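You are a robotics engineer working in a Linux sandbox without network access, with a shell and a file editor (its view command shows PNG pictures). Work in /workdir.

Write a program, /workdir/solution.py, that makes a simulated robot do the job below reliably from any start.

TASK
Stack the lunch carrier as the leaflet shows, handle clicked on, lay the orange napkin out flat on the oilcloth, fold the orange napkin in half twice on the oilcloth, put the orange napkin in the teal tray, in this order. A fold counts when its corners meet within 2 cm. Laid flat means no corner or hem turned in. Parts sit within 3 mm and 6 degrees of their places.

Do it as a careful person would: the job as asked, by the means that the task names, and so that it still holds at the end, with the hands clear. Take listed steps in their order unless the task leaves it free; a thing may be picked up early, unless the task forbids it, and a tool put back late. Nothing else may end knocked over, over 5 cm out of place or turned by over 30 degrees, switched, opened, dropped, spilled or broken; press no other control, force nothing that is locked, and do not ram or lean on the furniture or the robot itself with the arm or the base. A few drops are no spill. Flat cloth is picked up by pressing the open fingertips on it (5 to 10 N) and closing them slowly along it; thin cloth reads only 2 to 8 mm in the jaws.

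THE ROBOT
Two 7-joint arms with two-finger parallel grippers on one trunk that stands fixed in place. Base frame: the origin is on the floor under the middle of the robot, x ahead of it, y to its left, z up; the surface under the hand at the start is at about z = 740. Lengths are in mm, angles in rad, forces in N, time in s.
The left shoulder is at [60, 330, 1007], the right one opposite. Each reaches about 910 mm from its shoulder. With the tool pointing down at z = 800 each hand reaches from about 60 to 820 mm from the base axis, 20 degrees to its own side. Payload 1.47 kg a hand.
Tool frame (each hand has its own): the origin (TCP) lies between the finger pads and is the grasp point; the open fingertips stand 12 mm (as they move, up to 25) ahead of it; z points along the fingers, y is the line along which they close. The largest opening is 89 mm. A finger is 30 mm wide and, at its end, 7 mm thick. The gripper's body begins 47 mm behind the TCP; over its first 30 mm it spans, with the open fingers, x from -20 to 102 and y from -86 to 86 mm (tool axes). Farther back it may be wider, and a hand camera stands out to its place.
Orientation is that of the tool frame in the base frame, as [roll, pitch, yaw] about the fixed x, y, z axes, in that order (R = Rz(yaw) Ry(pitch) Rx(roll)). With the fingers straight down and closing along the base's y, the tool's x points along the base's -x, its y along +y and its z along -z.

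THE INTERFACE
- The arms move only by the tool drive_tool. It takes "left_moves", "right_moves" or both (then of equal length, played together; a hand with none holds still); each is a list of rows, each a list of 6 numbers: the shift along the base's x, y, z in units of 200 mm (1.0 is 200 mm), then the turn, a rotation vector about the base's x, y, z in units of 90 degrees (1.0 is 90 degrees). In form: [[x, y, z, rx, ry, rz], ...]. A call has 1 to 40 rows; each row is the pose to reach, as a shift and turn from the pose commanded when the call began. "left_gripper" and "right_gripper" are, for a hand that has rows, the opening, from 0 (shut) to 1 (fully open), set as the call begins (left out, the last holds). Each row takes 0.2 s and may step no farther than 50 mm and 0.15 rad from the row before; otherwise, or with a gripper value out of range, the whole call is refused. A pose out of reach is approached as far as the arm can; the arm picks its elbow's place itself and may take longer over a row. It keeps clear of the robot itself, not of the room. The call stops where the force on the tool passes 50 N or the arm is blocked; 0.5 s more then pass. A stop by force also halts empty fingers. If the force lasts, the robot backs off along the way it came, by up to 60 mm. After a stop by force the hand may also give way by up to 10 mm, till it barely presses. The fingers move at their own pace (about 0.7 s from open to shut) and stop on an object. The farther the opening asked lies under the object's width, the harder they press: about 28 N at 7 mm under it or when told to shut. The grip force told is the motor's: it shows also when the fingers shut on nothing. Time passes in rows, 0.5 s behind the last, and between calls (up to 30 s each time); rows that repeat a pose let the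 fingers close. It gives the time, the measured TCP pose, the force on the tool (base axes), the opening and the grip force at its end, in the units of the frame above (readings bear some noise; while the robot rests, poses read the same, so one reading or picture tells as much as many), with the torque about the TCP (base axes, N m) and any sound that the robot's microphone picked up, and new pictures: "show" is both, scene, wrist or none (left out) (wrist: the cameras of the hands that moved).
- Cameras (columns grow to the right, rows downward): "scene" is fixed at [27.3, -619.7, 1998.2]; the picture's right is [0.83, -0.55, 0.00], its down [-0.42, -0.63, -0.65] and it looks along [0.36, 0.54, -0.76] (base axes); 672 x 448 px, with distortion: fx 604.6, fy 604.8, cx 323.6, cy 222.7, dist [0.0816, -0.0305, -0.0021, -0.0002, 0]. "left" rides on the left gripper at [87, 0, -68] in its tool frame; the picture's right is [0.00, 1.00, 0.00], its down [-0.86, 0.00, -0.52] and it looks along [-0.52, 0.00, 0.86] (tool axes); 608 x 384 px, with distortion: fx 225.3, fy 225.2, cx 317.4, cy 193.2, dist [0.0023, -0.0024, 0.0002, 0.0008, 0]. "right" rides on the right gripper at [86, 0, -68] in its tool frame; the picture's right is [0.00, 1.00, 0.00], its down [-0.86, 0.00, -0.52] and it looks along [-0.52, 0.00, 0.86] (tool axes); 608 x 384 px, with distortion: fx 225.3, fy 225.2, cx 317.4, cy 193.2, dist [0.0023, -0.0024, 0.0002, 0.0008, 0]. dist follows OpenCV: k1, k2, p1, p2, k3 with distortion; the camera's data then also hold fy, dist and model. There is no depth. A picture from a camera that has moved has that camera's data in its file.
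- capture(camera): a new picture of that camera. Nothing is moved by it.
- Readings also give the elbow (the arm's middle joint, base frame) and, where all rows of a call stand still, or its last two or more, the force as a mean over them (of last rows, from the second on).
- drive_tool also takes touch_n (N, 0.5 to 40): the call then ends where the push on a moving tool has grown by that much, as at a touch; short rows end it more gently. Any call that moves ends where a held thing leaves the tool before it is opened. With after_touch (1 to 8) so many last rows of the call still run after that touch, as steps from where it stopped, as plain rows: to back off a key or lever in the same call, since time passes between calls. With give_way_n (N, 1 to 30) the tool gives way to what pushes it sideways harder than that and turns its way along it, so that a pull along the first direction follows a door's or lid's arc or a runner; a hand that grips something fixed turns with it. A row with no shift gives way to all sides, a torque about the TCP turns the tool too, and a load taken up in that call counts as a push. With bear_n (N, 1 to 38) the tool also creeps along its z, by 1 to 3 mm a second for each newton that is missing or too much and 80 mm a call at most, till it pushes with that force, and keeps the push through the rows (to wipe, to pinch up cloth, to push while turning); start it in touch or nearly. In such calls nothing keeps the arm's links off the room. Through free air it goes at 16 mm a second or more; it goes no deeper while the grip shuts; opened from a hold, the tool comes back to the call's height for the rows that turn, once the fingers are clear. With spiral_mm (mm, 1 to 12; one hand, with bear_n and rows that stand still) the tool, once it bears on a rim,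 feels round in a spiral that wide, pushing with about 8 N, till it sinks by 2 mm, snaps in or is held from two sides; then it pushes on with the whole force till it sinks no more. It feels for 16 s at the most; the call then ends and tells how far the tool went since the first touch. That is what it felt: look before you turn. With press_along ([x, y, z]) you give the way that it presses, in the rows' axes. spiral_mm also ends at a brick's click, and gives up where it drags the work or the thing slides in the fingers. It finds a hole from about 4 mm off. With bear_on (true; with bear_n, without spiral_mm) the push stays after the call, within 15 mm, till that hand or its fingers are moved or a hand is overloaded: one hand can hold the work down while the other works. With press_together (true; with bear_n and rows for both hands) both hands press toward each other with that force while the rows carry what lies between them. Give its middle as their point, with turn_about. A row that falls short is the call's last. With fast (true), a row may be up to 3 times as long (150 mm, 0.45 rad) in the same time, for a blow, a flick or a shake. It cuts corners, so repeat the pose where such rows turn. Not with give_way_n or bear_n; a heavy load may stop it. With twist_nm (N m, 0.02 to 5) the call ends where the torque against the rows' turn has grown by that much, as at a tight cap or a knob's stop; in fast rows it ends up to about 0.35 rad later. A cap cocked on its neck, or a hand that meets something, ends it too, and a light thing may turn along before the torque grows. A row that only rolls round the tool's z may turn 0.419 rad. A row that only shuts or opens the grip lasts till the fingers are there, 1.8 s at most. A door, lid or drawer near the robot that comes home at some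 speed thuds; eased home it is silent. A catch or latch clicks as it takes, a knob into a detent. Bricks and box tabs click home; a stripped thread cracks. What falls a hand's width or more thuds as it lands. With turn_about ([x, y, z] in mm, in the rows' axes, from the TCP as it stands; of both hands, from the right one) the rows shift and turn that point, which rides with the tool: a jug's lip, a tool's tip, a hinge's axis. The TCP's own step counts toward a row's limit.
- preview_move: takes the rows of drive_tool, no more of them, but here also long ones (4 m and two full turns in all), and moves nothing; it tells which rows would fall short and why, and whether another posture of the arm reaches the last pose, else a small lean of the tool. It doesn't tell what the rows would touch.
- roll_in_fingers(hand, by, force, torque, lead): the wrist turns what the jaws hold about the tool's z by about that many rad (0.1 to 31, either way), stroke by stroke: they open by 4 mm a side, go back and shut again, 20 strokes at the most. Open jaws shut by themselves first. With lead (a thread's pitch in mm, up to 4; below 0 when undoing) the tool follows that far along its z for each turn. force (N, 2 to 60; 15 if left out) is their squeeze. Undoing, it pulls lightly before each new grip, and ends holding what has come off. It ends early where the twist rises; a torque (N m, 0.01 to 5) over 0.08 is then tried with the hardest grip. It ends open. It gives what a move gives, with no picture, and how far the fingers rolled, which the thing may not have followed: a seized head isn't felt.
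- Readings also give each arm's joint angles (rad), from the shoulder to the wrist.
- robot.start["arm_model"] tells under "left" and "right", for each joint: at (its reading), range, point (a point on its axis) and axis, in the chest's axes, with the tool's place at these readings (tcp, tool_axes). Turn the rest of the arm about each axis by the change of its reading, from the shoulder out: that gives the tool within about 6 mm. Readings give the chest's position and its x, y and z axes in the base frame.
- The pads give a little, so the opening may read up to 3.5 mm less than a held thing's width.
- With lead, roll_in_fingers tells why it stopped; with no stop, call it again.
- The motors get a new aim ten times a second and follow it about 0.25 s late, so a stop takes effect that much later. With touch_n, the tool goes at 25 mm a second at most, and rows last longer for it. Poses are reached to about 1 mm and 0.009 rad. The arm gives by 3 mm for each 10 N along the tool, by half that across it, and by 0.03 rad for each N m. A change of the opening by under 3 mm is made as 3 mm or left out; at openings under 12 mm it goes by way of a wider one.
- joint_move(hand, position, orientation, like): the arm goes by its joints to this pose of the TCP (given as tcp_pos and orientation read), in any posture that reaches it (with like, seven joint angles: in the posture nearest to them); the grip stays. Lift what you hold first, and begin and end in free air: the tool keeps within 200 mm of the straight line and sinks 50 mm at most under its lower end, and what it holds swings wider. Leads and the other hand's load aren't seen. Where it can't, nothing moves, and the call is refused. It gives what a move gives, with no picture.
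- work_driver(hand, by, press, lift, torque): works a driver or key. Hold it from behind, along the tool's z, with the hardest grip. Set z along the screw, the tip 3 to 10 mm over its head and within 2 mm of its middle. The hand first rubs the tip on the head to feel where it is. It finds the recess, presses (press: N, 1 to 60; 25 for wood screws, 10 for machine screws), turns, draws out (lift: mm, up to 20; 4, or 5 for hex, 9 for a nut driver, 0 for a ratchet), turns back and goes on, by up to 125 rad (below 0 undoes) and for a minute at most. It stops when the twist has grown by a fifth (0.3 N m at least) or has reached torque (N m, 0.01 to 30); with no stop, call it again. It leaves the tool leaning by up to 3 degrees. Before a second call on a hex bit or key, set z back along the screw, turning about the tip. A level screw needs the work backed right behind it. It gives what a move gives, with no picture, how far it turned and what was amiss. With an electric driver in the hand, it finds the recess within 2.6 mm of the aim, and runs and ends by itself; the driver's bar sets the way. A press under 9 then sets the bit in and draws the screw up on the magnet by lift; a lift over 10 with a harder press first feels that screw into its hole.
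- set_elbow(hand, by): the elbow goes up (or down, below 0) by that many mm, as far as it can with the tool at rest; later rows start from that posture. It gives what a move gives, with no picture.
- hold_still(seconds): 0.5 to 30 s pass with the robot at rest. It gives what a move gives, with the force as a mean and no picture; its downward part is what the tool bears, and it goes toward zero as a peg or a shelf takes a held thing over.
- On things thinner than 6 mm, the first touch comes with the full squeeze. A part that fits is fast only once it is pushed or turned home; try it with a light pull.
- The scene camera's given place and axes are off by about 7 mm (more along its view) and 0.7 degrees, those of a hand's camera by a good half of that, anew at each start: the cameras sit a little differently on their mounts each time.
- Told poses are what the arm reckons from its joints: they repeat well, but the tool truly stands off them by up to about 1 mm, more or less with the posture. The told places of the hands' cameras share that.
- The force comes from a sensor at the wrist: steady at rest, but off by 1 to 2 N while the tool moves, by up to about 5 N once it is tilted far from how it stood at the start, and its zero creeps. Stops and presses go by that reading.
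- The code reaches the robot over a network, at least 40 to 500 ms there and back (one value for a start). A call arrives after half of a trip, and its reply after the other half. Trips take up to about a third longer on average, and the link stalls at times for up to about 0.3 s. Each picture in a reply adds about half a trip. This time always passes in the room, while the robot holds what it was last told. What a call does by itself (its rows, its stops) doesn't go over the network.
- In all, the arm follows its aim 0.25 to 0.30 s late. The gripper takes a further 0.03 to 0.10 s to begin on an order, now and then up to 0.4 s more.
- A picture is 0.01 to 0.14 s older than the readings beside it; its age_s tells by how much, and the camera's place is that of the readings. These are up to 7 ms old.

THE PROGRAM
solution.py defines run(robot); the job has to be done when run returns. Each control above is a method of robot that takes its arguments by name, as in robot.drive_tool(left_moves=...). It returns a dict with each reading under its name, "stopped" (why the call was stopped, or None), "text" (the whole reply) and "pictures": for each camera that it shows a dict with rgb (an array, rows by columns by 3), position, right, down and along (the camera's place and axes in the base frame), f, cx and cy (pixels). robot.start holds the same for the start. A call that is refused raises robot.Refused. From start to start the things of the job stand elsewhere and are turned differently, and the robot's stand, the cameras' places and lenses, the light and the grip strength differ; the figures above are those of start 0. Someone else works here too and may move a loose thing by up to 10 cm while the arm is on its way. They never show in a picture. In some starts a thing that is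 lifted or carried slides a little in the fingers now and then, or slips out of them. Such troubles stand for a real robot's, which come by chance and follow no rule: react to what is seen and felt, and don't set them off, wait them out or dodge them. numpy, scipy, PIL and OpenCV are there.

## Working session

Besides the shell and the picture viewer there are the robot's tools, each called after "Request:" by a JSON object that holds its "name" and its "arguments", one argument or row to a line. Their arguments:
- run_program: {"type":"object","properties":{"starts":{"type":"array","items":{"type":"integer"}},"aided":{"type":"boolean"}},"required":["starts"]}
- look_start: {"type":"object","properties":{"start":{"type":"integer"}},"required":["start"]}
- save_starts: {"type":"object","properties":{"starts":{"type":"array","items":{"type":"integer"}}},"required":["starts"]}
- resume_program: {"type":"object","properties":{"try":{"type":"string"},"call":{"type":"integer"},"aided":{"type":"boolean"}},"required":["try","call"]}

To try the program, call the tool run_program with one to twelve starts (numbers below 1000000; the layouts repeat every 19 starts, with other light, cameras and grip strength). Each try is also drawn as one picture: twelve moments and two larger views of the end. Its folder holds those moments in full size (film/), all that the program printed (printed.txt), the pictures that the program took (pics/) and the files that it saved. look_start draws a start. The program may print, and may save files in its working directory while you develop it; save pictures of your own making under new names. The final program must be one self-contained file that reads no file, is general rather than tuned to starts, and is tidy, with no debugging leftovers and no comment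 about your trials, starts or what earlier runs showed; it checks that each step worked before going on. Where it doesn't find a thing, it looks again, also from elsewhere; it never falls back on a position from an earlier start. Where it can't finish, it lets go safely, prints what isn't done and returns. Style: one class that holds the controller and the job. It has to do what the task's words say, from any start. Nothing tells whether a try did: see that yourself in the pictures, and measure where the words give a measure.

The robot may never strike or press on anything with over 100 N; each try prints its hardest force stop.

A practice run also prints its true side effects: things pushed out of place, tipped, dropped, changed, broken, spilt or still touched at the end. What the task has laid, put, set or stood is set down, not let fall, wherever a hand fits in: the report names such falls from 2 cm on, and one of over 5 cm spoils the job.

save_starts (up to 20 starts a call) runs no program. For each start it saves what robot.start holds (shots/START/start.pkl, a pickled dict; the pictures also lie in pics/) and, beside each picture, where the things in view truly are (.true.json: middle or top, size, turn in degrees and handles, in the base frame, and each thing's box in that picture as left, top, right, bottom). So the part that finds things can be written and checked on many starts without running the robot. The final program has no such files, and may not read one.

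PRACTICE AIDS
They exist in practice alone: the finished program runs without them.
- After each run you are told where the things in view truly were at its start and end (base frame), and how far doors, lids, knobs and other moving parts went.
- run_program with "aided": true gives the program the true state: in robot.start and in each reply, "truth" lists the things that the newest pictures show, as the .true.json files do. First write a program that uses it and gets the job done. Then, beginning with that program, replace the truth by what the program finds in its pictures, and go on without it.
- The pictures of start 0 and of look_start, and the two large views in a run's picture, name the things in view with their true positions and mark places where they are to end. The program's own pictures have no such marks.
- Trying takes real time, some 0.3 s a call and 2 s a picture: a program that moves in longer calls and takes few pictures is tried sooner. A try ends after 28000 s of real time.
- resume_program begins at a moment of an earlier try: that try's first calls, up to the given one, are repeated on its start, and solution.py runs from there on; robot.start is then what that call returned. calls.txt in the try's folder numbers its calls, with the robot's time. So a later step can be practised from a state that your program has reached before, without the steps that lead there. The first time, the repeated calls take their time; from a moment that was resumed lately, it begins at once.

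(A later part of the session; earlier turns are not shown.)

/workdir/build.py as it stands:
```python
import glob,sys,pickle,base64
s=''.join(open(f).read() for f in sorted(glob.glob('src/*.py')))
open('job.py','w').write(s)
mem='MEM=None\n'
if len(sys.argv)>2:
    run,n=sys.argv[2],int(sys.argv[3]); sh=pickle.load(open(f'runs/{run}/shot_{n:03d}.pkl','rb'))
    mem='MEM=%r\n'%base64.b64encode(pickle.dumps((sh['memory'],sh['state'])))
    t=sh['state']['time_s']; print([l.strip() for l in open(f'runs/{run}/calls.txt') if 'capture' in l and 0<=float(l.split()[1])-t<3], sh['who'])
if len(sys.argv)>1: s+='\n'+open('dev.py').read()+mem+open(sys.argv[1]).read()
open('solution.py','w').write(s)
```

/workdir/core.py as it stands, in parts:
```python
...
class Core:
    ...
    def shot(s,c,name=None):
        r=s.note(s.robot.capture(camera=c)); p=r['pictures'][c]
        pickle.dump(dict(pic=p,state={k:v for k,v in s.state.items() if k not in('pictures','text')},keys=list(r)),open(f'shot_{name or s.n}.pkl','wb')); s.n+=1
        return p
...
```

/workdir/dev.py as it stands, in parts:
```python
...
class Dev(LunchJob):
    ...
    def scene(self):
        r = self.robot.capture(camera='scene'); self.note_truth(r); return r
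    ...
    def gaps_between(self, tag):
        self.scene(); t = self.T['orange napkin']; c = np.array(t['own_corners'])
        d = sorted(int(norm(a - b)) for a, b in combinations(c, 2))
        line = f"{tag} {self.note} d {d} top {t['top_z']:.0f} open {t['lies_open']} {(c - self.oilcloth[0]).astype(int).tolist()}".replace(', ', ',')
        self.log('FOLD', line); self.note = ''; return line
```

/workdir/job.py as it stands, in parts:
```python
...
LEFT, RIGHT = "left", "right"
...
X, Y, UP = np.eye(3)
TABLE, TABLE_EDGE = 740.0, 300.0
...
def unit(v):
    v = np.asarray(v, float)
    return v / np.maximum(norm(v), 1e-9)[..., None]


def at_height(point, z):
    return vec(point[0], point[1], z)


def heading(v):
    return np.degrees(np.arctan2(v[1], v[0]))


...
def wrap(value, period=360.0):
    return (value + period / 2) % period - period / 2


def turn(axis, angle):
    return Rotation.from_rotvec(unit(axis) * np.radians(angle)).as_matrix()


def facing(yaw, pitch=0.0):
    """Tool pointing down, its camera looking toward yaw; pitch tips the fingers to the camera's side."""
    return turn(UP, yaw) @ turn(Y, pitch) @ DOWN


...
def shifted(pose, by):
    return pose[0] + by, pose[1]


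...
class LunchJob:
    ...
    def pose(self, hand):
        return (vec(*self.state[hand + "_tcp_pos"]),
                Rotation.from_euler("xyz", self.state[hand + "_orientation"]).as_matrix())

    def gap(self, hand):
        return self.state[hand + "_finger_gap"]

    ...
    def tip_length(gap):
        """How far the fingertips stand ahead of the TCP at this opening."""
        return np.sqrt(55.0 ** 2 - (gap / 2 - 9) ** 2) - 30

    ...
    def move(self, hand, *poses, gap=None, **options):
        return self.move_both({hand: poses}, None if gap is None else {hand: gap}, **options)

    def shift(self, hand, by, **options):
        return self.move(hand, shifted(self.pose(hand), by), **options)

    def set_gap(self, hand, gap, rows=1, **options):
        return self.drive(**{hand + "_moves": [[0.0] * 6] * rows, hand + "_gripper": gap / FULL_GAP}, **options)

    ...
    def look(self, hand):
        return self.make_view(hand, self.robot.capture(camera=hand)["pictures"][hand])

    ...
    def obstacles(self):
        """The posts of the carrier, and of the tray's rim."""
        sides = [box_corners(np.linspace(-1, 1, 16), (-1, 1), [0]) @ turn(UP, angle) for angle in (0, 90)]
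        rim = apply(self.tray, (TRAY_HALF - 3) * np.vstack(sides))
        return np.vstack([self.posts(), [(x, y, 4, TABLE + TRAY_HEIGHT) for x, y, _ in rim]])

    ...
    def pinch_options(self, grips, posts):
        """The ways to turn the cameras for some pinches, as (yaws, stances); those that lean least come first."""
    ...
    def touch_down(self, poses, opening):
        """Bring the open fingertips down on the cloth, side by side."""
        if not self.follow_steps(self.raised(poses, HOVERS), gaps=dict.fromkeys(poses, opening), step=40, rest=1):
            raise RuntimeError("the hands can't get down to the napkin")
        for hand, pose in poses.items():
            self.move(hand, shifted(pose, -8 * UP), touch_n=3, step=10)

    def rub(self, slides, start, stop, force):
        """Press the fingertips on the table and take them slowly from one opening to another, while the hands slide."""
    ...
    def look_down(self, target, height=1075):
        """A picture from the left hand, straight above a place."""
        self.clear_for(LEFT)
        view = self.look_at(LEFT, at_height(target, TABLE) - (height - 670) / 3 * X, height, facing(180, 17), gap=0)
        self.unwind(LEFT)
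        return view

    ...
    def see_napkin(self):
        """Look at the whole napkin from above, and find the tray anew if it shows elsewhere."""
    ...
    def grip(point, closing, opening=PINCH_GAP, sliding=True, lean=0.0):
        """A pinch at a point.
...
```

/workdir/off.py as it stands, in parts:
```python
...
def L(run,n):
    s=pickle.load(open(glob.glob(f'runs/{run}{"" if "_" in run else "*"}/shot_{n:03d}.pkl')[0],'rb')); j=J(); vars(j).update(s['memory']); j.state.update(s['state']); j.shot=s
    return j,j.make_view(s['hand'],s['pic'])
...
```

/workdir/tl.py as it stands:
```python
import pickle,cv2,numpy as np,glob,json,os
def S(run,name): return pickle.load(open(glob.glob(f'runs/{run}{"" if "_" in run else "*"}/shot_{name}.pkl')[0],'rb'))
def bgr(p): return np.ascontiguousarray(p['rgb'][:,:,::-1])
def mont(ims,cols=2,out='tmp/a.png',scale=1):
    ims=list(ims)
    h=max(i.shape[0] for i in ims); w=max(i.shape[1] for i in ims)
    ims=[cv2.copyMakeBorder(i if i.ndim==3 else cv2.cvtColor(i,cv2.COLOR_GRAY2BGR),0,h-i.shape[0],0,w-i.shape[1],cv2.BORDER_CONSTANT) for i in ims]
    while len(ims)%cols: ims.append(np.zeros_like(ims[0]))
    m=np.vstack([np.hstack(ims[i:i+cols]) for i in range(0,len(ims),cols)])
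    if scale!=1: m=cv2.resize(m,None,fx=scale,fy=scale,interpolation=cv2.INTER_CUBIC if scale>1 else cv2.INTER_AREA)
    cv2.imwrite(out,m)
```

View /workdir/tmp/a.png

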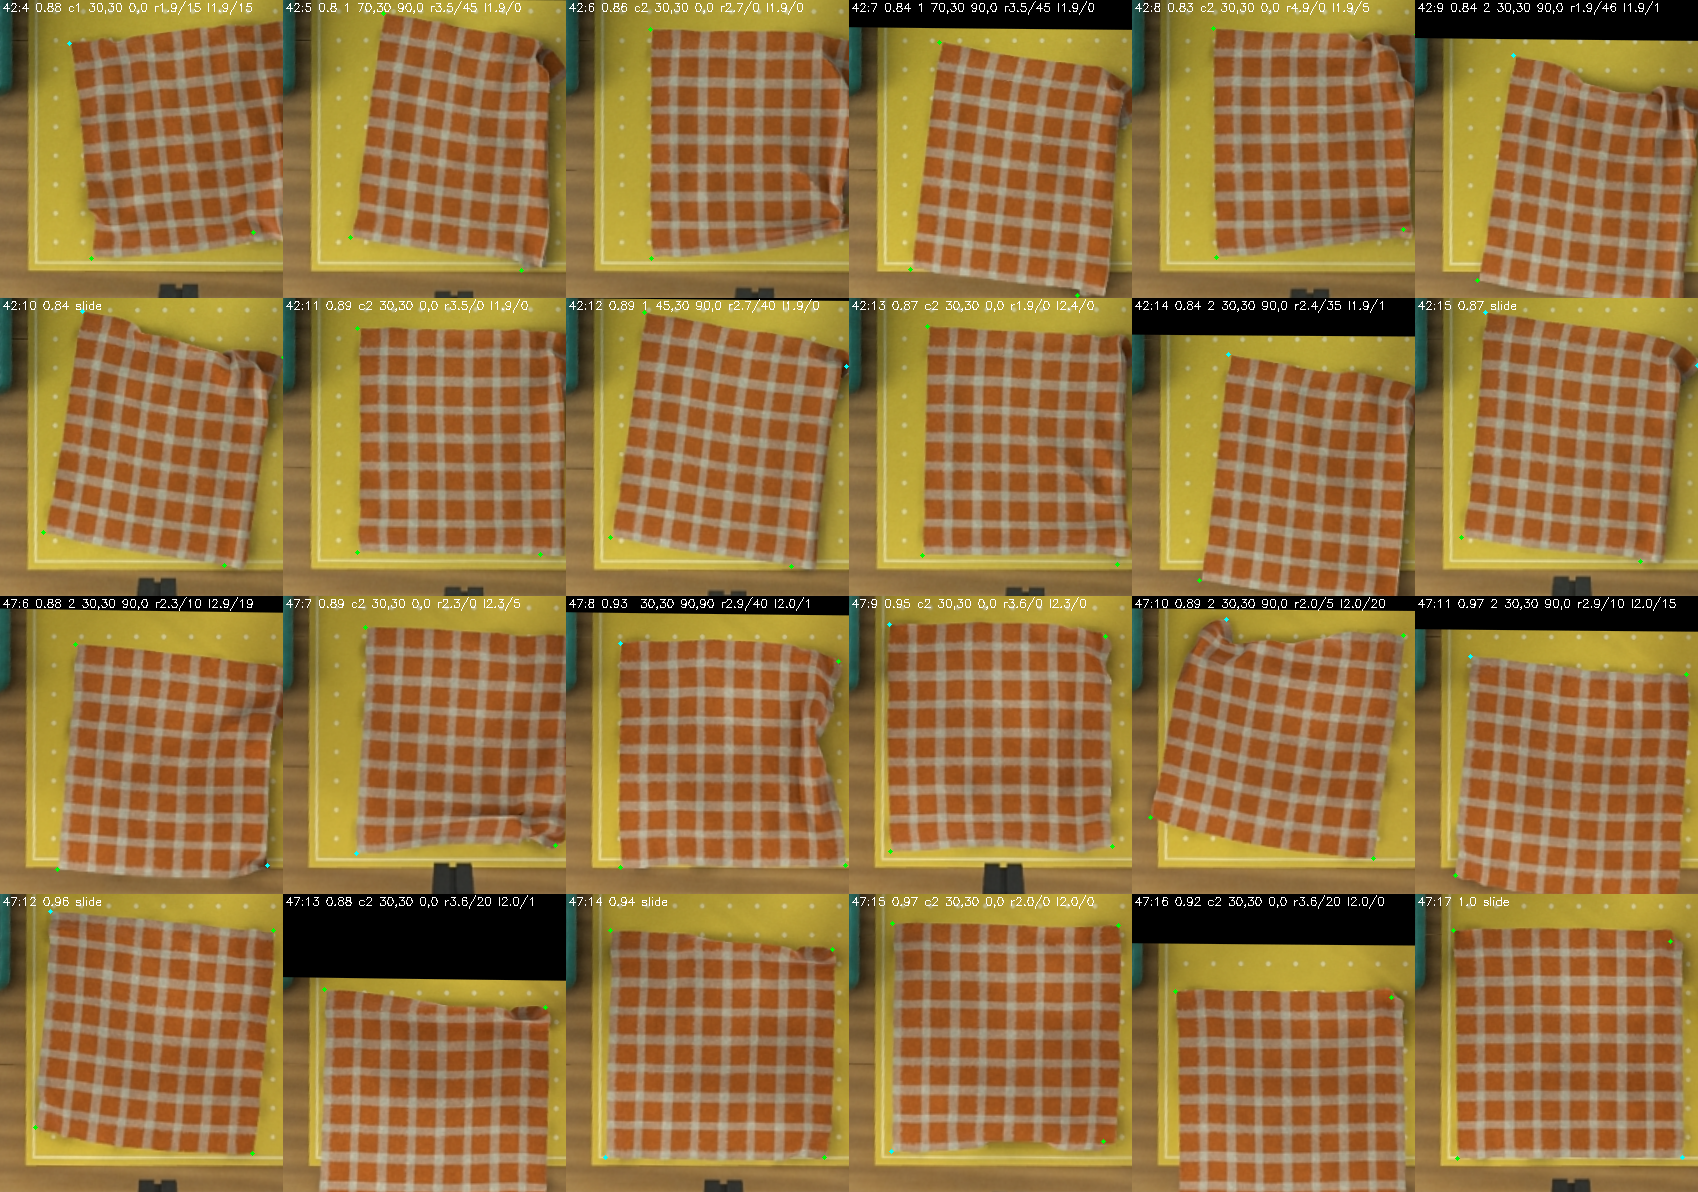

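```bash
cd /workdir; W=150 ./lg 031_start6 | grep -v "rub/press" | head -50; cat runs/035_start6/printed.txt; W=150 ./lg 035_start6 | head -40; ls runs/035_start6/pics runs/031_start6/pics
```

```text
[355] look_at/travel l 3 [429.1 265.3 1099.9] F [-0.2 0.3 0.1] gap 0.0
[355] LOOK 000 left see_napkin/look_down/look_at
[360] main/travel l 17 [419.3 283. 799.1] F [0.1 0.3 -0.1] gap 39.9
[362] guard/main l 5 [419.5 282.7 766.1] F [0.3 0.1 1.5] gap 39.9 {'touch_n': 3} STOP the force on the tool changed by as much as was asked; the
[364] main/set_gap l 4 [419.9 282.6 765.7] F [-1.9 0.3 10.1] gap 40.3 {'bear_n': 10, 'press_along': [0, 0, -1]}
[365] rub/rub l 2 [419.9 282.6 765.7] F [-1.6 0.4 10.2] gap 40.3 {'bear_n': 10, 'press_along': [0, 0, -1]}
[366] rub/rub l 2 [420.8 282.5 766.7] F [-1.4 0.4 9.8] gap 28.3 {'bear_n': 10, 'press_along': [0, 0, -1]}
[368] rub/rub l 2 [420.6 282.3 767. ] F [-2. -0.3 10.2] gap 17.6 {'bear_n': 10, 'press_along': [0, 0, -1]}
[374] rub/rub l 2 [421.3 282.2 766.2] F [-0.5 0.4 9.1] gap 2.1 {'bear_n': 10, 'press_along': [0, 0, -1]}
[374] LOOK 001 left run/guard/main
[375] rub/rub l 2 [421.3 282.2 766.2] F [-0.4 0.4 9. ] gap 2.1 {'bear_n': 10, 'press_along': [0, 0, -1]}
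[376] rub/rub l 2 [421.8 282.1 766.5] F [0.2 0. 9.3] gap 16.0 {'bear_n': 10, 'press_along': [0, 0, -1]}
[377] rub/rub l 2 [421.3 282.1 765.9] F [0.2 0.1 9.5] gap 28.3 {'bear_n': 10, 'press_along': [0, 0, -1]}
[378] rub/rub l 2 [420.5 282.2 765. ] F [-0.6 0.3 9.3] gap 40.3 {'bear_n': 10, 'press_along': [0, 0, -1]}
[379] main/shift l 1 [418.9 283.3 795.2] F [-0.4 0.3 -0.2] gap 39.7
[381] main/travel l 7 [518.8 295.7 800. ] F [-0.1 0.3 -0.2] gap 39.7
[384] guard/main l 5 [519.3 295.5 765.9] F [0. 0.2 1.1] gap 39.7 {'touch_n': 3} STOP the force on the tool changed by as much as was asked; the
[385] main/set_gap l 4 [520.7 295.5 765.3] F [-3.7 0.5 15.6] gap 40.7 {'bear_n': 16, 'press_along': [0, 0, -1]}
[386] rub/rub l 2 [520.7 295.5 765.3] F [-3.9 0.5 15.7] gap 40.7 {'bear_n': 16, 'press_along': [0, 0, -1]}
[388] rub/rub l 2 [521.4 295.3 766.5] F [-2.6 -0.1 15.1] gap 29.2 {'bear_n': 16, 'press_along': [0, 0, -1]}
[389] rub/rub l 2 [520.9 294.9 766.8] F [-3.9 0.3 15.8] gap 16.8 {'bear_n': 16, 'press_along': [0, 0, -1]}
[391] rub/rub l 2 [521.5 294.7 766.1] F [-2.7 0.2 15.2] gap 2.1 {'bear_n': 16, 'press_along': [0, 0, -1]}
[391] LOOK 002 left run/guard/main
[392] rub/rub l 2 [521.5 294.7 766.1] F [-3.4 0.1 17.2] gap 2.1 {'bear_n': 16, 'press_along': [0, 0, -1]}
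[393] rub/rub l 2 [523.5 294.8 766.1] F [0.4 -0.1 14.8] gap 16.4 {'bear_n': 16, 'press_along': [0, 0, -1]}
[399] rub/rub l 2 [523.4 295.1 764.5] F [-1.1 0. 15.6] gap 29.6 {'bear_n': 16, 'press_along': [0, 0, -1]}
[400] rub/rub l 2 [522.6 295.1 761.1] F [-0.2 0.3 12.7] gap 42.8 {'bear_n': 16, 'press_along': [0, 0, -1]}
[401] main/shift l 1 [518.9 295.8 789. ] F [0.1 0.1 -0.1] gap 39.7 STOP the held thing left the tool; the commanded pose is now the
[403] main/travel l 7 [617.3 308.5 798.9] F [0.3 0.2 0. ] gap 39.7
[406] guard/main l 5 [617.8 308.5 766.1] F [0.3 0.6 1. ] gap 39.7 {'touch_n': 3} STOP the force on the tool changed by as much as was asked; the
[407] main/set_gap l 4 [621.5 308.6 764.9] F [-5.3 0.7 25.5] gap 41.2 {'bear_n': 26, 'press_along': [0, 0, -1]}
[408] rub/rub l 2 [621.7 308.6 764.8] F [-6.1 0.9 27.1] gap 41.6 {'bear_n': 26, 'press_along': [0, 0, -1]}
[409] rub/rub l 2 [622.7 308.2 766.5] F [-3.4 0.6 25.8] gap 29.2 {'bear_n': 26, 'press_along': [0, 0, -1]}
[411] rub/rub l 2 [623.1 307.8 766.8] F [-4.1 -0.5 25.4] gap 17.6 {'bear_n': 26, 'press_along': [0, 0, -1]}
[417] rub/rub l 2 [623.7 307.9 766.4] F [-3.7 -0.8 25.9] gap 5.2 {'bear_n': 26, 'press_along': [0, 0, -1]}
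[417] LOOK 003 left run/guard/main
[418] rub/rub l 2 [623.7 307.9 766.4] F [-3.6 -0.8 26. ] gap 5.2 {'bear_n': 26, 'press_along': [0, 0, -1]}
[424] rub/rub l 2 [625.1 308.1 765.9] F [-1.2 -0.1 24.6] gap 17.2 {'bear_n': 26, 'press_along': [0, 0, -1]}
[425] rub/rub l 2 [624.8 308.2 762.2] F [0.4 0. 21.8] gap 32.3 {'bear_n': 26, 'press_along': [0, 0, -1]}
[431] rub/rub l 2 [622.3 308.4 757.1] F [0.6 0.2 14.9] gap 44.7 {'bear_n': 26, 'press_along': [0, 0, -1]}
[432] main/shift l 1 [617.2 308.8 780.8] F [0.1 0.3 0. ] gap 39.7 STOP the held thing left the tool; the commanded pose is now the
[434] main/travel l 9 [425.8 233.1 799.2] F [-0.1 0.5 -0.1] gap 39.7
[436] guard/main l 5 [425.9 233. 765.9] F [-0.1 0.4 1.7] gap 39.7 {'touch_n': 3} STOP the force on the tool changed by as much as was asked; the
[438] main/set_gap l 4 [425.9 232.9 765.8] F [-0.3 0.5 2.8] gap 39.7 {'bear_n': 3, 'press_along': [0, 0, -1]}
[439] rub/rub l 2 [426.1 232.9 765.7] F [-1. 0.9 5.1] gap 39.7 {'bear_n': 3, 'press_along': [0, 0, -1]}
[440] rub/rub l 2 [426.1 232.5 766.7] F [-0.7 0.6 3.3] gap 26.5 {'bear_n': 3, 'press_along': [0, 0, -1]}
[442] rub/rub l 2 [426.2 232.7 766.8] F [-0.7 0. 3.1] gap 13.7 {'bear_n': 3, 'press_along': [0, 0, -1]}
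[444] rub/rub l 2 [426.4 232.8 766.2] F [0.4 0.6 4.4] gap 2.1 {'bear_n': 3, 'press_along': [0, 0, -1]}
[444] LOOK 004 left run/guard/main
[445] rub/rub l 2 [426.1 232.9 766.2] F [0.9 0.3 2.4] gap 2.1 {'bear_n': 3, 'press_along': [0, 0, -1]}
[ -44.2 -143.1    0. ] [-46.8 170.    0. ] start  d [4,11,308,311,316,319] top 756 open 0.5 [[-111,176,1],[-118,168,4],[-121,-142,1],[-118,-139,1]]
pinch  l5.7/0 d [11,12,283,286,292,295] top 786 open 0.47 [[-112,172,1],[-119,163,4],[-101,-119,42],[-93,-117,33]]
up  d [11,12,267,268,277,277] top 808 open 0.45 [[-112,172,1],[-119,163,4],[-113,-97,64],[-101,-98,60]] 2.7
top  d [11,14,201,204,209,213] top 868 open 0.3 [[-112,172,1],[-119,163,4],[-111,1,128],[-99,0,120]] 2.7
end  d [10,13,66,68,73,76] top 781 open 0.25 [[-114,183,1],[-120,175,4],[-110,117,39],[-99,118,31]] 2.7
f2  d [10,17,20,27,29,34] top 769 open 0.25 [[-114,183,1],[-121,176,5],[-117,182,21],[-107,156,22]]
[154.2 157.  155.3 152.3]
[368] look_at/travel l 3 [397.1 280.4 1100.5] F [0. 0.3 0. ] gap 0.0
[368] LOOK 000 left see_napkin/look_down/look_at
[368] FOLD start d [4,11,308,311,316,319] top 756 open 0.5 [[-111,176,1],[-118,168,4],[-121,-142,1],[-118,-139,1]]
[370] touch_down/travel l 7 [495. 142.5 1004.6] F [-0.1 0.2 -0.1] gap 43.7
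[372] touch_down/follow_steps l 9 [494.1 143.1 786.7] F [0. 0.4 0. ] gap 43.3
[374] main/touch_down l 4 [494.9 142.8 765.1] F [0.1 0.1 1. ] gap 43.7 {'touch_n': 3} STOP the force on the tool changed by as much as was asked; the
[374] LOOK 001 left run/guard/main
[376] rub/press l 2 [495. 142.4 764.7] F [-1.2 0.8 7.3] gap 44.1 {'bear_n': 6, 'press_along': [0, 0, -1]}
[377] rub/press l 2 [496.2 148.7 765.6] F [0.3 -1.3 6.2] gap 29.2 {'bear_n': 6, 'press_along': [0, 0, -1]}
[378] rub/press l 2 [496.4 156.1 766.5] F [-0.1 0. 6.8] gap 14.5 {'bear_n': 6, 'press_along': [0, 0, -1]}
[379] rub/press l 2 [495.6 163.5 766.2] F [0.8 -1.1 4.5] gap 5.7 {'bear_n': 6, 'press_along': [0, 0, -1]}
[379] LOOK 002 left run/guard/main
[379] FOLD pinch l5.7/0 d [11,12,283,286,292,295] top 786 open 0.47 [[-112,172,1],[-119,163,4],[-101,-119,42],[-93,-117,33]]
[381] guard/main l 6 [493.7 181.1 805.4] F [0. 0.2 -0.3] gap 2.7
[381] LOOK 003 left run/guard/main
[381] FOLD up d [11,12,267,268,277,277] top 808 open 0.45 [[-112,172,1],[-119,163,4],[-113,-97,64],[-101,-98,60]]
[384] guard/main l 8 [493.6 283.1 865.7] F [0. 0.2 -0.1] gap 2.7
[384] LOOK 004 left run/guard/main
[384] FOLD top d [11,14,201,204,209,213] top 868 open 0.3 [[-112,172,1],[-119,163,4],[-111,1,128],[-99,0,120]]
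[386] guard/main l 9 [492.8 401.7 774.2] F [0.4 -0.9 3.3] gap 2.7
[386] LOOK 005 left run/guard/main
[386] FOLD end d [10,13,66,68,73,76] top 781 open 0.25 [[-114,183,1],[-120,175,4],[-110,117,39],[-99,118,31]]
[388] guard/main l 3 [492.7 421.7 772.8] F [-0.1 0.1 0. ] gap 43.7
[388] LOOK 006 left run/guard/main
[389] release/follow_steps l 2 [492.7 421.5 772.8] F [-0.1 0.2 0. ] gap 47.7
[392] release/follow_steps l 10 [491.9 421.7 1005. ] F [-0.1 0.1 -0.2] gap 47.7
[392] FOLD f2 d [10,17,20,27,29,34] top 769 open 0.25 [[-114,183,1],[-121,176,5],[-117,182,21],[-107,156,22]]
[394] look_at/travel l 6 [400.6 361.2 1100.9] F [0.1 0.2 0.1] gap 0.0
[394] LOOK 007 left see_napkin/look_down/look_at
runs/031_start6/pics:
251_left.json
251_left.png
253_left.json
253_left.png
263_left.json
263_left.png
277_left.json
277_left.png
291_left.json
291_left.png
305_left.json
305_left.png
321_left.json
321_left.png
335_left.json
335_left.png
347_left.json
347_left.png
360_left.json
360_left.png
374_left.json
374_left.png
383_left.json
383_left.png

runs/035_start6/pics:
262_left.json
262_left.png
264_left.json
264_left.png
265_scene.json
265_scene.png
269_left.json
269_left.png
274_left.json
274_left.png
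275_scene.json
275_scene.png
277_left.json
277_left.png
278_scene.json
278_scene.png
280_left.json
280_left.png
281_scene.json
281_scene.png
283_left.json
283_left.png
284_scene.json
284_scene.png
286_left.json
286_left.png
289_scene.json
289_scene.png
291_left.json
291_left.png
```

```bash
cd /workdir; cp -r src bak/src_048; cat > x_c2.py <<'E'
def run(robot):
    j=Dev(robot); V=SimpleNamespace(**VAR)
    def corners(tag):
        j.scene(); c=np.array(j.T['orange napkin']['own_corners']); p=j.pose(LEFT); tip=p[0]+j.tip_length(0)*p[1][:,2]
        print(tag,(c-j.oilcloth[0]).round().astype(int).tolist(),'tip',(tip-j.oilcloth[0]).round(),j.gap(LEFT))
    c=j.see_napkin(); corners('start'); q=j.corners(c); q=q[np.argsort(q[:,1])]
    (a,b),(a2,b2)=[sorted(e,key=lambda p:p[0]) for e in (q[:2],q[2:])]
    start,end=a+V.along*unit(b-a),a2+V.along*unit(b2-a2); u0=np.cross(UP,unit(b-a)); u1=np.cross(UP,unit(b2-a2))
    print('edges',(np.array([a,b,a2,b2])-j.oilcloth[0])[:,:2].round().tolist())
    g=j.grip(start+(V.flap-V.opening/2)*u0,u0,V.opening,lean=V.lean)
    yaws,pinch=[o for o in j.pinch_options({LEFT:g},j.obstacles()) if abs(wrap(o[0][LEFT]-180))<90][0]
    j.touch_down(pinch,V.opening); j.rub({LEFT:g.held-g.point-V.opening/2*np.sin(np.radians(V.lean))*UP},V.opening,0,V.force); corners('pinch'); j.look(LEFT)
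    goal=end-V.back*u1; yaw1=heading(u1)+90
    def at(p,s,z):
        R=turn(UP,s*wrap(yaw1-yaws[LEFT]))@turn(np.cross(UP,u0),V.tilt*s-V.lean*(1-s))@facing(yaws[LEFT])
        return at_height(p,TABLE+z)-j.tip_length(0)*R[:,2],R
    ss=np.linspace(0,1,13)[1:]
    path=[at(g.held+(goal-g.held)*(1-np.cos(np.pi*s))/2,s,V.low+(V.high-V.low)*np.sin(np.pi*s)) for s in ss]
    j.move(LEFT,*path[:6],step=V.step); corners('top'); j.look(LEFT)
    j.move(LEFT,*path[6:],step=V.step,rest=1); corners('end'); j.look(LEFT)
    j.set_gap(LEFT,V.slack,2); corners('open'); p=j.pose(LEFT)
    j.move(LEFT,shifted(p,45*u1+6*UP),shifted(p,70*u1+40*UP),step=12); corners('out')
    j.shift(LEFT,150*UP); print(j.gaps_between('f2')); j.look_down(j.napkin+80*Y,1000)
VAR=dict(along=62,flap=35,opening=44,lean=0,force=6,back=35,tilt=45,low=14,high=75,step=20,slack=16)
E
python build.py x_c2.py 048_start41 45
```

```text
['289 493.3 s capture'] see_napkin/look_down/look_at
```

Request:
{"name": "resume_program", "arguments": {
  "try": "048_start41",
  "call": 289,
  "aided": true
}}

```text
start 41: the program ran to its end; ended at 525 s after 27 calls; force stops 0; side effects: lunch napkin is still touched; picture: runs/049_start41/film.png
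truly, at the start (base frame, mm): lunch carrier middle [553.0, 26.0, 835.0], turned -94.0 degrees; red lunch pot middle [391.0, 54.0, 767.0], turned -91.0 degrees; yellow lunch pot middle [702.0, 20.0, 767.0], turned -90.0 degrees; carrier lid middle [470.0, -132.0, 754.0], turned -90.0 degrees; lunch spoon middle [637.0, -163.0, 746.0], turned 90.0 degrees; carrier handle middle [678.0, -116.0, 755.0], turned 4.0 degrees; orange napkin middle [420.0, 675.0, 764.0], its own corners [[457.0, 668.0, 740.0], [424.0, 562.0, 741.0], [458.0, 679.0, 787.0], [386.0, 810.0, 743.0]], 20% lying open; oilcloth top [540.0, 320.0, 740.0], turned -90.0 degrees; lunch tray top [690.0, 640.0, 744.0], turned -90.0 degrees; red stave middle [568.0, -267.0, 814.0], turned -90.0 degrees; blue stave middle [614.0, -267.0, 814.0], turned -90.0 degrees; teal tray middle [690.0, 640.0, 755.0], turned -90.0 degrees; white stave middle [660.0, -267.0, 814.0], turned -90.0 degrees; blue stave middle [568.0, -345.0, 814.0], turned -90.0 degrees
truly, at the end (base frame, mm): lunch carrier middle [552.0, 26.0, 835.0], turned -95.0 degrees; red lunch pot middle [569.0, 26.0, 815.0], turned -95.0 degrees; yellow lunch pot middle [570.0, 26.0, 863.0], turned -95.0 degrees; carrier lid middle [571.0, 26.0, 898.0], turned 15.0 degrees; lunch spoon middle [489.0, 31.0, 819.0], turned -95.0 degrees; carrier handle middle [569.0, 25.0, 932.0], turned 85.0 degrees; orange napkin middle [497.0, 426.0, 850.0], its own corners [[406.0, 387.0, 966.0], [462.0, 485.0, 741.0], [459.0, 488.0, 742.0], [399.0, 396.0, 975.0]], 13% lying open; oilcloth top [540.0, 320.0, 740.0], turned -90.0 degrees; lunch tray top [690.0, 640.0, 744.0], turned -90.0 degrees; white stave middle [568.0, -423.0, 814.0], turned -90.0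 degrees; blue stave middle [568.0, -345.0, 814.0], turned -90.0 degrees; tension hoop middle [444.0, -333.0, 748.0], turned -60.0 degrees; drum base middle [544.0, -595.0, 840.0], turned -90.0 degrees; blue stave middle [660.0, -423.0, 814.0], turned -90.0 degrees; red stave middle [568.0, -267.0, 814.0], turned -90.0 degrees; red stave middle [660.0, -345.0, 814.0], turned -90.0 degrees
start [[-83, -154, 1], [-74, 163, 1], [-77, 165, 2], [-87, -150, 3]] tip [-133.    2.  337.] 0.0
edges [[-86.0, -152.0], [68.0, -152.0], [-79.0, 163.0], [77.0, 156.0]]
pinch [[-74, -141, 1], [-76, 159, 1], [-79, 161, 2], [-75, -143, 12]] tip [ -23. -118.    2.] 4.5
top [[-76, -10, 76], [-76, 160, 1], [-79, 161, 2], [-76, -10, 87]] tip [-22.   5.  71.] 4.5
end [[-75, 116, 23], [-76, 160, 1], [-79, 161, 2], [-73, 120, 37]] tip [-19. 125.  14.] 4.5
open [[-77, 125, 28], [-76, 160, 1], [-79, 161, 2], [-79, 135, 33]] tip [-19. 125.  14.] 16.5
out [[-75, 192, 59], [-75, 160, 1], [-78, 162, 2], [-78, 200, 64]] tip [-16. 195.  55.] 16.5
f2  l4.5/1 d [3,10,208,209,215,216] top 957 open 0.18 [[-74,190,209],[-73,164,1],[-76,166,2],[-77,198,215]]
```

```bash
cd /workdir; python - <<'E'
from off import *
r='049_start41'
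ims=[]
for n in (1,2,3):
    j,v=L(r,n); ims.append(cv2.resize(bgr(j.shot['pic'])[110:380,130:490],None,fx=1.55,fy=1.55,interpolation=cv2.INTER_CUBIC))
fs=sorted(glob.glob(f'runs/{r}/pics/*scene.png'))
for f in fs[1:7]: ims.append(cv2.resize(cv2.imread(f)[110:230,170:330],None,fx=3.5,fy=3.5,interpolation=cv2.INTER_CUBIC))
mont(ims,3)
E
```

```text
(no output)
```

View /workdir/tmp/a.png

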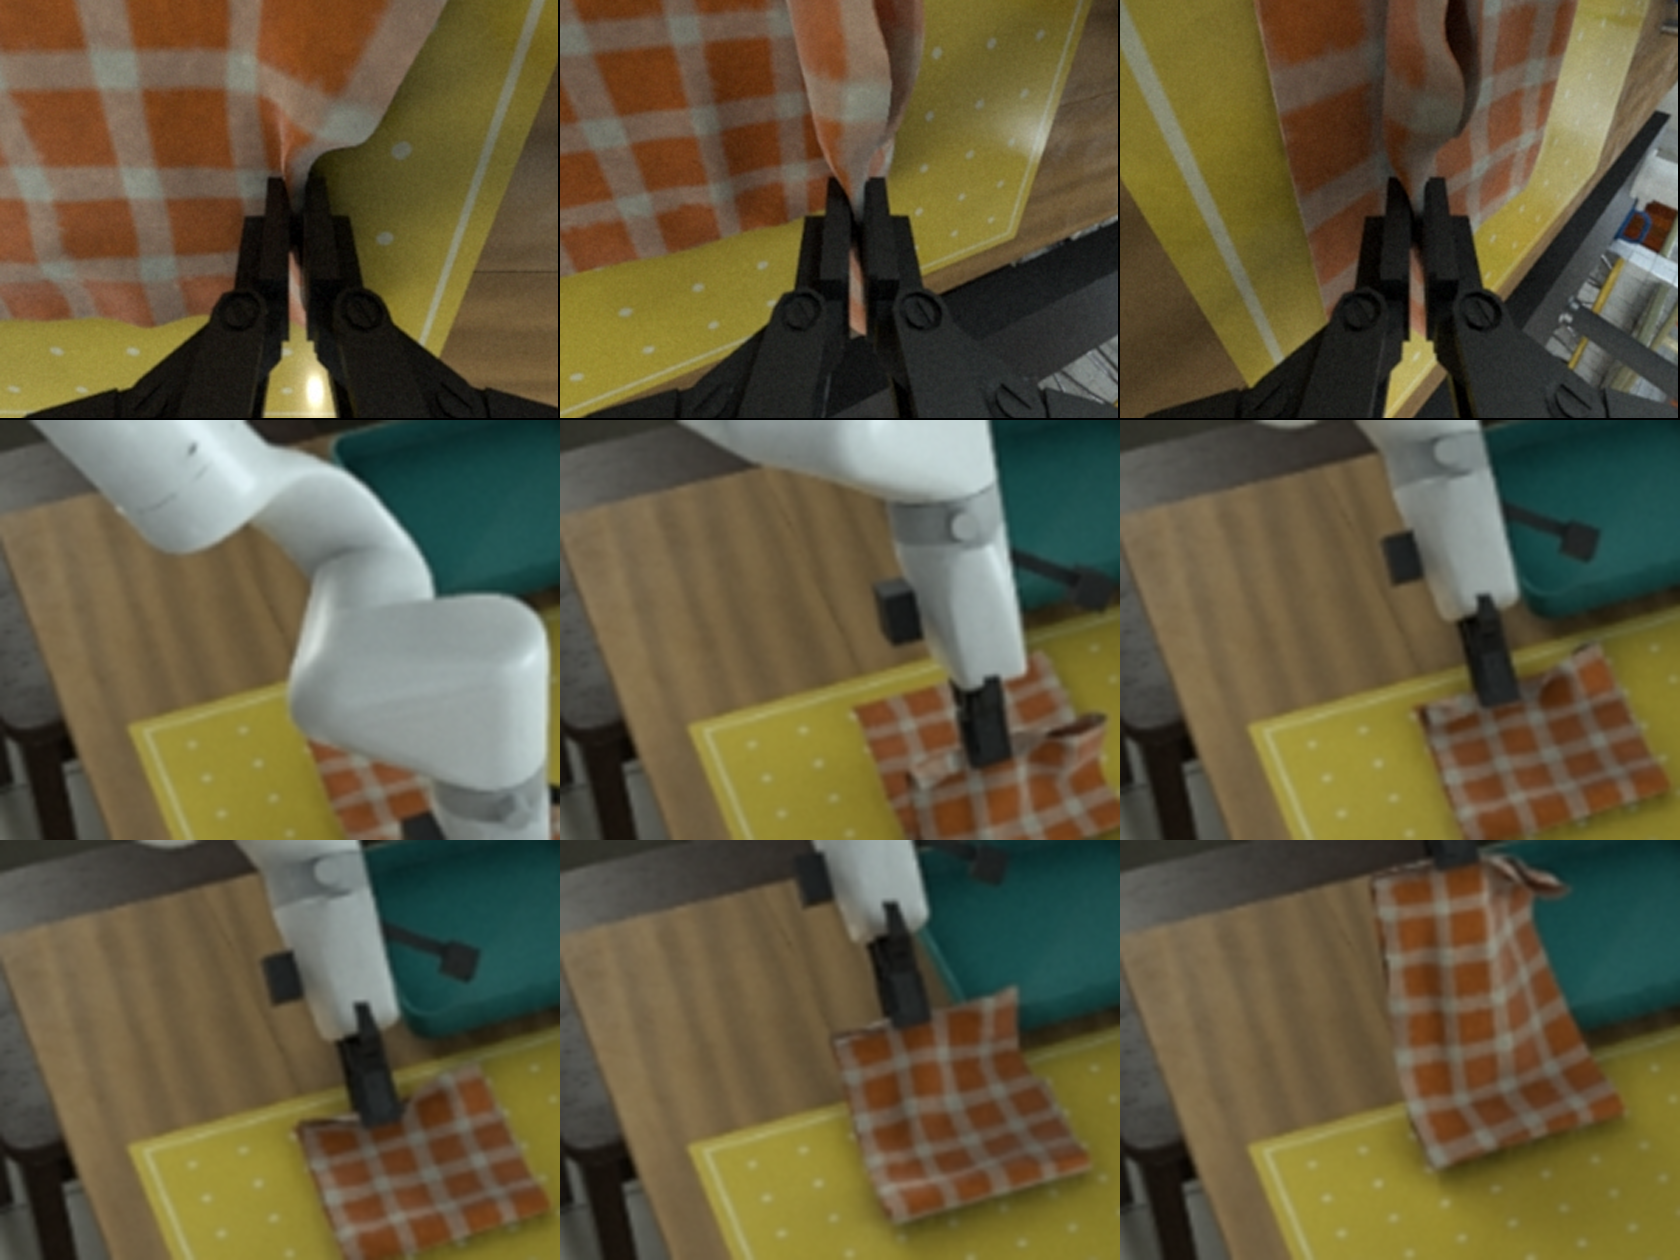

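```bash
cd /workdir; sed -i 's/slack=16/slack=44/' x_c2.py; python build.py x_c2.py 048_start41 45
```

```text
['289 493.3 s capture'] see_napkin/look_down/look_at
```

Request:
{"name": "resume_program", "arguments": {
  "try": "048_start41",
  "call": 289,
  "aided": true
}}

```text
start 41: the program ran to its end; ended at 523 s after 27 calls; force stops 0; side effects: none; picture: runs/050_start41/film.png
truly, at the start (base frame, mm): lunch carrier middle [553.0, 26.0, 835.0], turned -94.0 degrees; red lunch pot middle [391.0, 54.0, 767.0], turned -91.0 degrees; yellow lunch pot middle [702.0, 20.0, 767.0], turned -90.0 degrees; carrier lid middle [470.0, -132.0, 754.0], turned -90.0 degrees; lunch spoon middle [637.0, -163.0, 746.0], turned 90.0 degrees; carrier handle middle [678.0, -116.0, 755.0], turned 4.0 degrees; orange napkin middle [420.0, 675.0, 764.0], its own corners [[457.0, 668.0, 740.0], [424.0, 562.0, 741.0], [458.0, 679.0, 787.0], [386.0, 810.0, 743.0]], 20% lying open; oilcloth top [540.0, 320.0, 740.0], turned -90.0 degrees; lunch tray top [690.0, 640.0, 744.0], turned -90.0 degrees; red stave middle [568.0, -267.0, 814.0], turned -90.0 degrees; blue stave middle [614.0, -267.0, 814.0], turned -90.0 degrees; teal tray middle [690.0, 640.0, 755.0], turned -90.0 degrees; white stave middle [660.0, -267.0, 814.0], turned -90.0 degrees; blue stave middle [568.0, -345.0, 814.0], turned -90.0 degrees
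truly, at the end (base frame, mm): lunch carrier middle [552.0, 26.0, 835.0], turned -95.0 degrees; red lunch pot middle [569.0, 26.0, 815.0], turned -95.0 degrees; yellow lunch pot middle [570.0, 26.0, 863.0], turned -95.0 degrees; carrier lid middle [571.0, 26.0, 898.0], turned 15.0 degrees; lunch spoon middle [489.0, 31.0, 819.0], turned -95.0 degrees; carrier handle middle [569.0, 25.0, 932.0], turned 85.0 degrees; orange napkin middle [533.0, 442.0, 743.0], its own corners [[465.0, 516.0, 754.0], [468.0, 522.0, 741.0], [465.0, 524.0, 742.0], [464.0, 524.0, 747.0]], 26% lying open; oilcloth top [540.0, 320.0, 740.0], turned -90.0 degrees; lunch tray top [690.0, 640.0, 744.0], turned -90.0 degrees; white stave middle [568.0, -423.0, 814.0], turned -90.0 degrees; blue stave middle [568.0, -345.0, 814.0], turned -90.0 degrees; tension hoop middle [444.0, -333.0, 748.0], turned -60.0 degrees; drum base middle [544.0, -595.0, 840.0], turned -90.0 degrees; blue stave middle [660.0, -423.0, 814.0], turned -90.0 degrees; red stave middle [568.0, -267.0, 814.0], turned -90.0 degrees; red stave middle [660.0, -345.0, 814.0], turned -90.0 degrees
start [[-83, -154, 1], [-74, 163, 1], [-77, 165, 2], [-87, -150, 3]] tip [-133.    3.  337.] 0.0
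edges [[-86.0, -152.0], [68.0, -152.0], [-79.0, 163.0], [77.0, 156.0]]
pinch [[-74, -141, 1], [-75, 160, 1], [-79, 162, 2], [-75, -142, 13]] tip [ -23. -118.    2.] 5.9
top [[-75, -11, 75], [-75, 160, 1], [-79, 162, 2], [-75, -11, 89]] tip [-22.   5.  71.] 4.5
end [[-75, 115, 22], [-75, 161, 1], [-79, 162, 2], [-73, 120, 37]] tip [-20. 125.  14.] 3.9
open [[-78, 155, 23], [-74, 166, 1], [-77, 167, 2], [-77, 168, 11]] tip [-19. 124.  16.] 44.5
out [[-75, 196, 14], [-72, 202, 1], [-75, 204, 2], [-76, 204, 7]] tip [-16. 194.  57.] 44.0
f2  l5.9/0 d [3,5,7,10,14,14] top 757 open 0.26 [[-74,196,14],[-71,202,1],[-74,204,2],[-75,204,7]]
```

```bash
cd /workdir; cat >> off.py <<'E'
def story(r,wrist=(),scene=slice(None),cols=4,box=(150,100,330,235),k=2.4):
    ims=[]
    for f in sorted(glob.glob(f'runs/{r}/pics/*scene.png'))[scene]: ims.append(cv2.resize(cv2.imread(f)[box[1]:box[3],box[0]:box[2]],None,fx=k,fy=k,interpolation=cv2.INTER_CUBIC))
    for n in wrist:
        j,v=L(r,n); ims.append(cv2.resize(bgr(j.shot['pic'])[90:360,130:490],None,fx=1.2,fy=1.2,interpolation=cv2.INTER_CUBIC))
    mont(ims,cols)
E
python -c "
from off import *
story('050_start41',(4,),slice(4,7))"
```

```text
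(no output)
```

View /workdir/tmp/a.png

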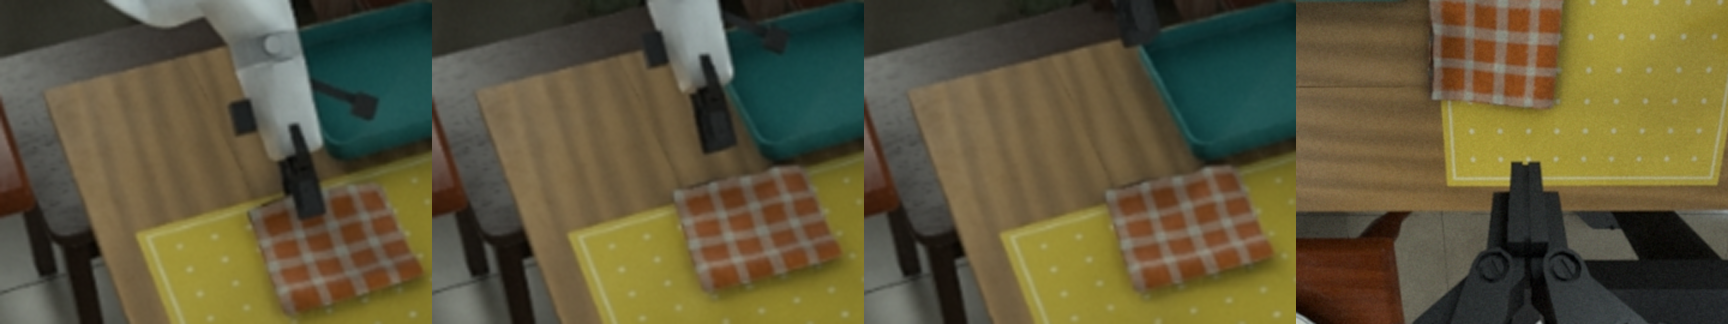

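```bash
cd /workdir; W=210 ./lg 048_start45 95 330 | grep -v "hardest press\|look_at/travel\|LOOK" | head -120
```

```text
[96] put_on/lower r 2 [511.7 -79.5 967.2] F [0.2 0.2 -2.5] gap 5.2
[98] put_on/lower r 4 [511.2 -79.7 952.5] F [0.4 0. -2.7] gap 5.2
[104] put_on/lower r 14 [512.2 -79.8 847.1] F [0.7 0.3 -2.3] gap 5.2 {'touch_n': 4} STOP the force on the tool changed by as much as was asked; the
[105] let_go/set_gap r 2 [512.2 -79.8 847.2] F [0.4 0. -0.1] gap 24.1
[107] put_on/let_go r 3 [510.9 -79.5 907.3] F [0.4 0.2 0.1] gap 24.1
[112] spot carrier True [565. -80.6 740.1] 89.7 [-0. -0. 1.]
[115] spot yellow pot True [702. -80.5 740.1] 89.7 [0. -0. 1.]
[120] take/travel r 14 [664.5 -43.5 909. ] F [0.3 0.1 -0.1] gap 24.1
[120] track yellow pot True [701.9 -80.6 740.1] 89.9 support 0.98 seen 154/160
[120] spot carrier False
[123] put_pot/take r 5 [664.2 -43.9 829. ] F [0.3 0.1 -0.1] gap 24.1
[126] put_pot/take r 2 [664.5 -43.5 799.2] F [0.2 -0.1 -0.1] gap 24.1 {'touch_n': 6}
[127] take/set_gap r 2 [664.6 -43.4 799.3] F [0.5 0.3 -0.3] gap 5.2
[129] put_pot/take r 2 [663.8 -43.7 813.8] F [0.3 -0.1 -3.1] gap 5.2
[132] line_up/travel r 11 [527.2 -43.8 1001.7] F [0.5 0.1 -3. ] gap 5.2
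[132] gauge yellow pot [-3.8 0.1 -8.4] [1.2 4.8 0.6] support 0.71
[132] track carrier True [565.1 -80.6 740.1] 89.7 support 0.88 seen 58/196
[134] put_on/lower r 2 [526.4 -44.9 978. ] F [0.1 0.1 -2.8] gap 5.2
[136] put_on/lower r 4 [526.7 -44.7 963.4] F [1.2 0.5 -2.3] gap 5.2
[140] put_on/lower r 8 [527. -44.5 913.4] F [0.8 -0.1 -1.9] gap 5.2 {'touch_n': 4} STOP the force on the tool changed by as much as was asked; the
[142] put_on/feel_in r 8 [526.9 -44.5 913.2] F [0.1 0.1 4.5] gap 5.2 {'bear_n': 7, 'press_along': [0, 0, -1]}
[159] put_on/feel_in r 8 [527.6 -43.3 912.4] F [-3.3 -3.4 5. ] gap 5.2 {'bear_n': 7, 'press_along': [0, 0, -1], 'spiral_mm': 3}
[159] text: the right tool went since the first touch: [0.6, 1.0, -0.8]
[162] line_up/travel r 6 [527.5 -43.3 1010. ] F [0.2 0.1 -3.2] gap 5.5
[162] gauge yellow pot [-1.8 0.7 0.9] [1.3 2.1 0.6] support 0.62
[162] track carrier True [565.4 -80.7 740.1] 88.7 support 0.64 seen 39/196
[164] put_on/lower r 2 [528. -45.2 978.3] F [1.1 0. -2.7] gap 5.5
[165] put_on/lower r 4 [527.5 -44.5 962.7] F [1.1 -0.2 -3.3] gap 5.5
[169] put_on/lower r 8 [527.4 -44.9 914.5] F [0.5 0.3 -3.2] gap 5.2 {'touch_n': 4} STOP the force on the tool changed by as much as was asked; the
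[171] put_on/feel_in r 8 [527.9 -43.8 913.5] F [-2.3 0.5 4.7] gap 5.2 {'bear_n': 7, 'press_along': [0, 0, -1]}
[189] put_on/feel_in r 8 [526.4 -48.4 908.1] F [1.6 4.5 3.3] gap 5.2 {'bear_n': 7, 'press_along': [0, 0, -1], 'spiral_mm': 3}
[189] text: the right tool went since the first touch: [-1.2, -4.5, -5.5]
[191] line_up/travel r 6 [526.4 -47.4 1008.4] F [0.3 0.1 -3. ] gap 5.2
[191] gauge yellow pot [-2.3 4.7 1.2] [3.1 3.1 -1.5] support 0.63
[191] track carrier True [563.8 -83.2 740.1] 88.3 support 0.56 seen 40/196
[193] put_on/lower r 2 [526. -49.2 977.1] F [0.2 0.4 -3.1] gap 5.2
[195] put_on/lower r 4 [525.8 -48.9 962.6] F [0.3 1. 0.3] gap 5.2
[196] lower/settle r 2 [525.8 -48.9 962.5] F [0.3 0.9 0.4] gap 5.2
[198] lower/settle r 2 [525.8 -49. 962.5] F [0.4 0.8 0.2] gap 5.2
[199] lower/settle r 2 [525.8 -49. 962.5] F [0.4 0.5 0. ] gap 5.2
[201] put_on/lower r 9 [525.7 -49.3 958.8] F [0.6 0.5 -0.4] gap 5.2 {'touch_n': 4} STOP the force on the tool changed by as much as was asked; the
[203] line_up/travel r 5 [526. -49. 1011.3] F [0.3 0. -3.3] gap 5.2
[203] gauge yellow pot [3.8 0.5 -6.8] [1.3 -4.5 0.3] support 0.93
[203] track carrier False [563.8 -83.2 740.1] 88.3 support 0.06 seen 3/196
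[206] park/travel r 12 [464. -298.1 1019.2] F [0.4 0. 0.1] gap 0.0 STOP the held thing left the tool; the commanded pose is now the
[206] TROUBLE the right arm was stopped: stopped in row 6 (right hand): the held thing left the tool; the commanded pose is now the measured one
[209] spot carrier False
[214] spot carrier False
[221] spot carrier False
[226] spot yellow pot True [482.4 -335.2 740. ] 148.4 [0. -0. 1.]
[230] take/travel r 12 [509.7 -290.6 909.4] F [0.4 0.3 -0.4] gap 24.1
[230] track yellow pot False [482.4 -335.2 740. ] 148.4 support 0.32 seen 144/160
[230] spot yellow pot False
[235] spot yellow pot True [483. -339.5 740.1] 143.3 [0. 0. 1.]
[240] take/travel r 13 [514.6 -297.2 909.3] F [0.3 0.2 0. ] gap 24.1
[240] track yellow pot False [483. -339.5 740.1] 143.3 support 0.31 seen 143/160
[240] spot yellow pot False
[245] spot yellow pot True [482.9 -339.4 740.1] 143.3 [0. -0. 1.]
[250] take/travel r 13 [514.5 -297.5 909.2] F [0.2 0.2 -0.2] gap 24.1
[250] track yellow pot False [482.9 -339.4 740.1] 143.3 support 0.33 seen 144/160
[250] spot yellow pot False
[255] spot yellow pot True [482.9 -339.6 740.1] 143.4 [0. -0. 1.]
[260] take/travel r 13 [514.6 -297.5 908.9] F [0.4 0.2 0.1] gap 24.1
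[260] track yellow pot False [482.9 -339.6 740.1] 143.4 support 0.33 seen 141/160
[260] spot yellow pot False
[264] spot yellow pot True [483.3 -339.6 740.1] 143.4 [0. -0. 1.]
[270] take/travel r 13 [514.5 -297.5 909.2] F [0.4 0.1 -0.2] gap 24.1
[270] track yellow pot False [483.3 -339.6 740.1] 143.4 support 0.31 seen 143/160
[270] spot yellow pot False
[274] spot yellow pot True [483.2 -339.6 740.1] 143.4 [0. -0. 1.]
[274] TROUBLE the yellow pot doesn't stay put
[278] spot carrier False
[283] spot carrier False
[289] spot carrier False
[294] spot yellow pot True [482.9 -339.6 740.1] 143.4 [0. -0. 1.]
[299] take/travel r 13 [515. -297.5 909.3] F [0.5 0. 0.2] gap 24.1
[299] track yellow pot False [482.9 -339.6 740.1] 143.4 support 0.28 seen 144/160
[299] spot yellow pot False
[304] spot yellow pot True [483.4 -339.8 740.1] 143.4 [0. 0. 1.]
[309] take/travel r 13 [514.8 -297. 909.1] F [0.4 0.1 0.1] gap 24.1
[309] track yellow pot False [483.4 -339.8 740.1] 143.4 support 0.26 seen 144/160
[309] spot yellow pot False
[314] spot yellow pot True [483.2 -339.4 740.1] 143.5 [0. -0. 1.]
[319] take/travel r 13 [514.1 -296.5 909.6] F [0.4 0.1 0.2] gap 24.1
[319] track yellow pot False [483.2 -339.4 740.1] 143.5 support 0.33 seen 143/160
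[319] spot yellow pot False
[324] spot yellow pot True [483.2 -339.6 740.1] 143.4 [0. -0. 1.]
[328] take/travel r 13 [514.2 -297.6 909. ] F [0.3 0.3 0.1] gap 24.1
[328] track yellow pot False [483.2 -339.6 740.1] 143.4 support 0.33 seen 140/160
[328] spot yellow pot False
```

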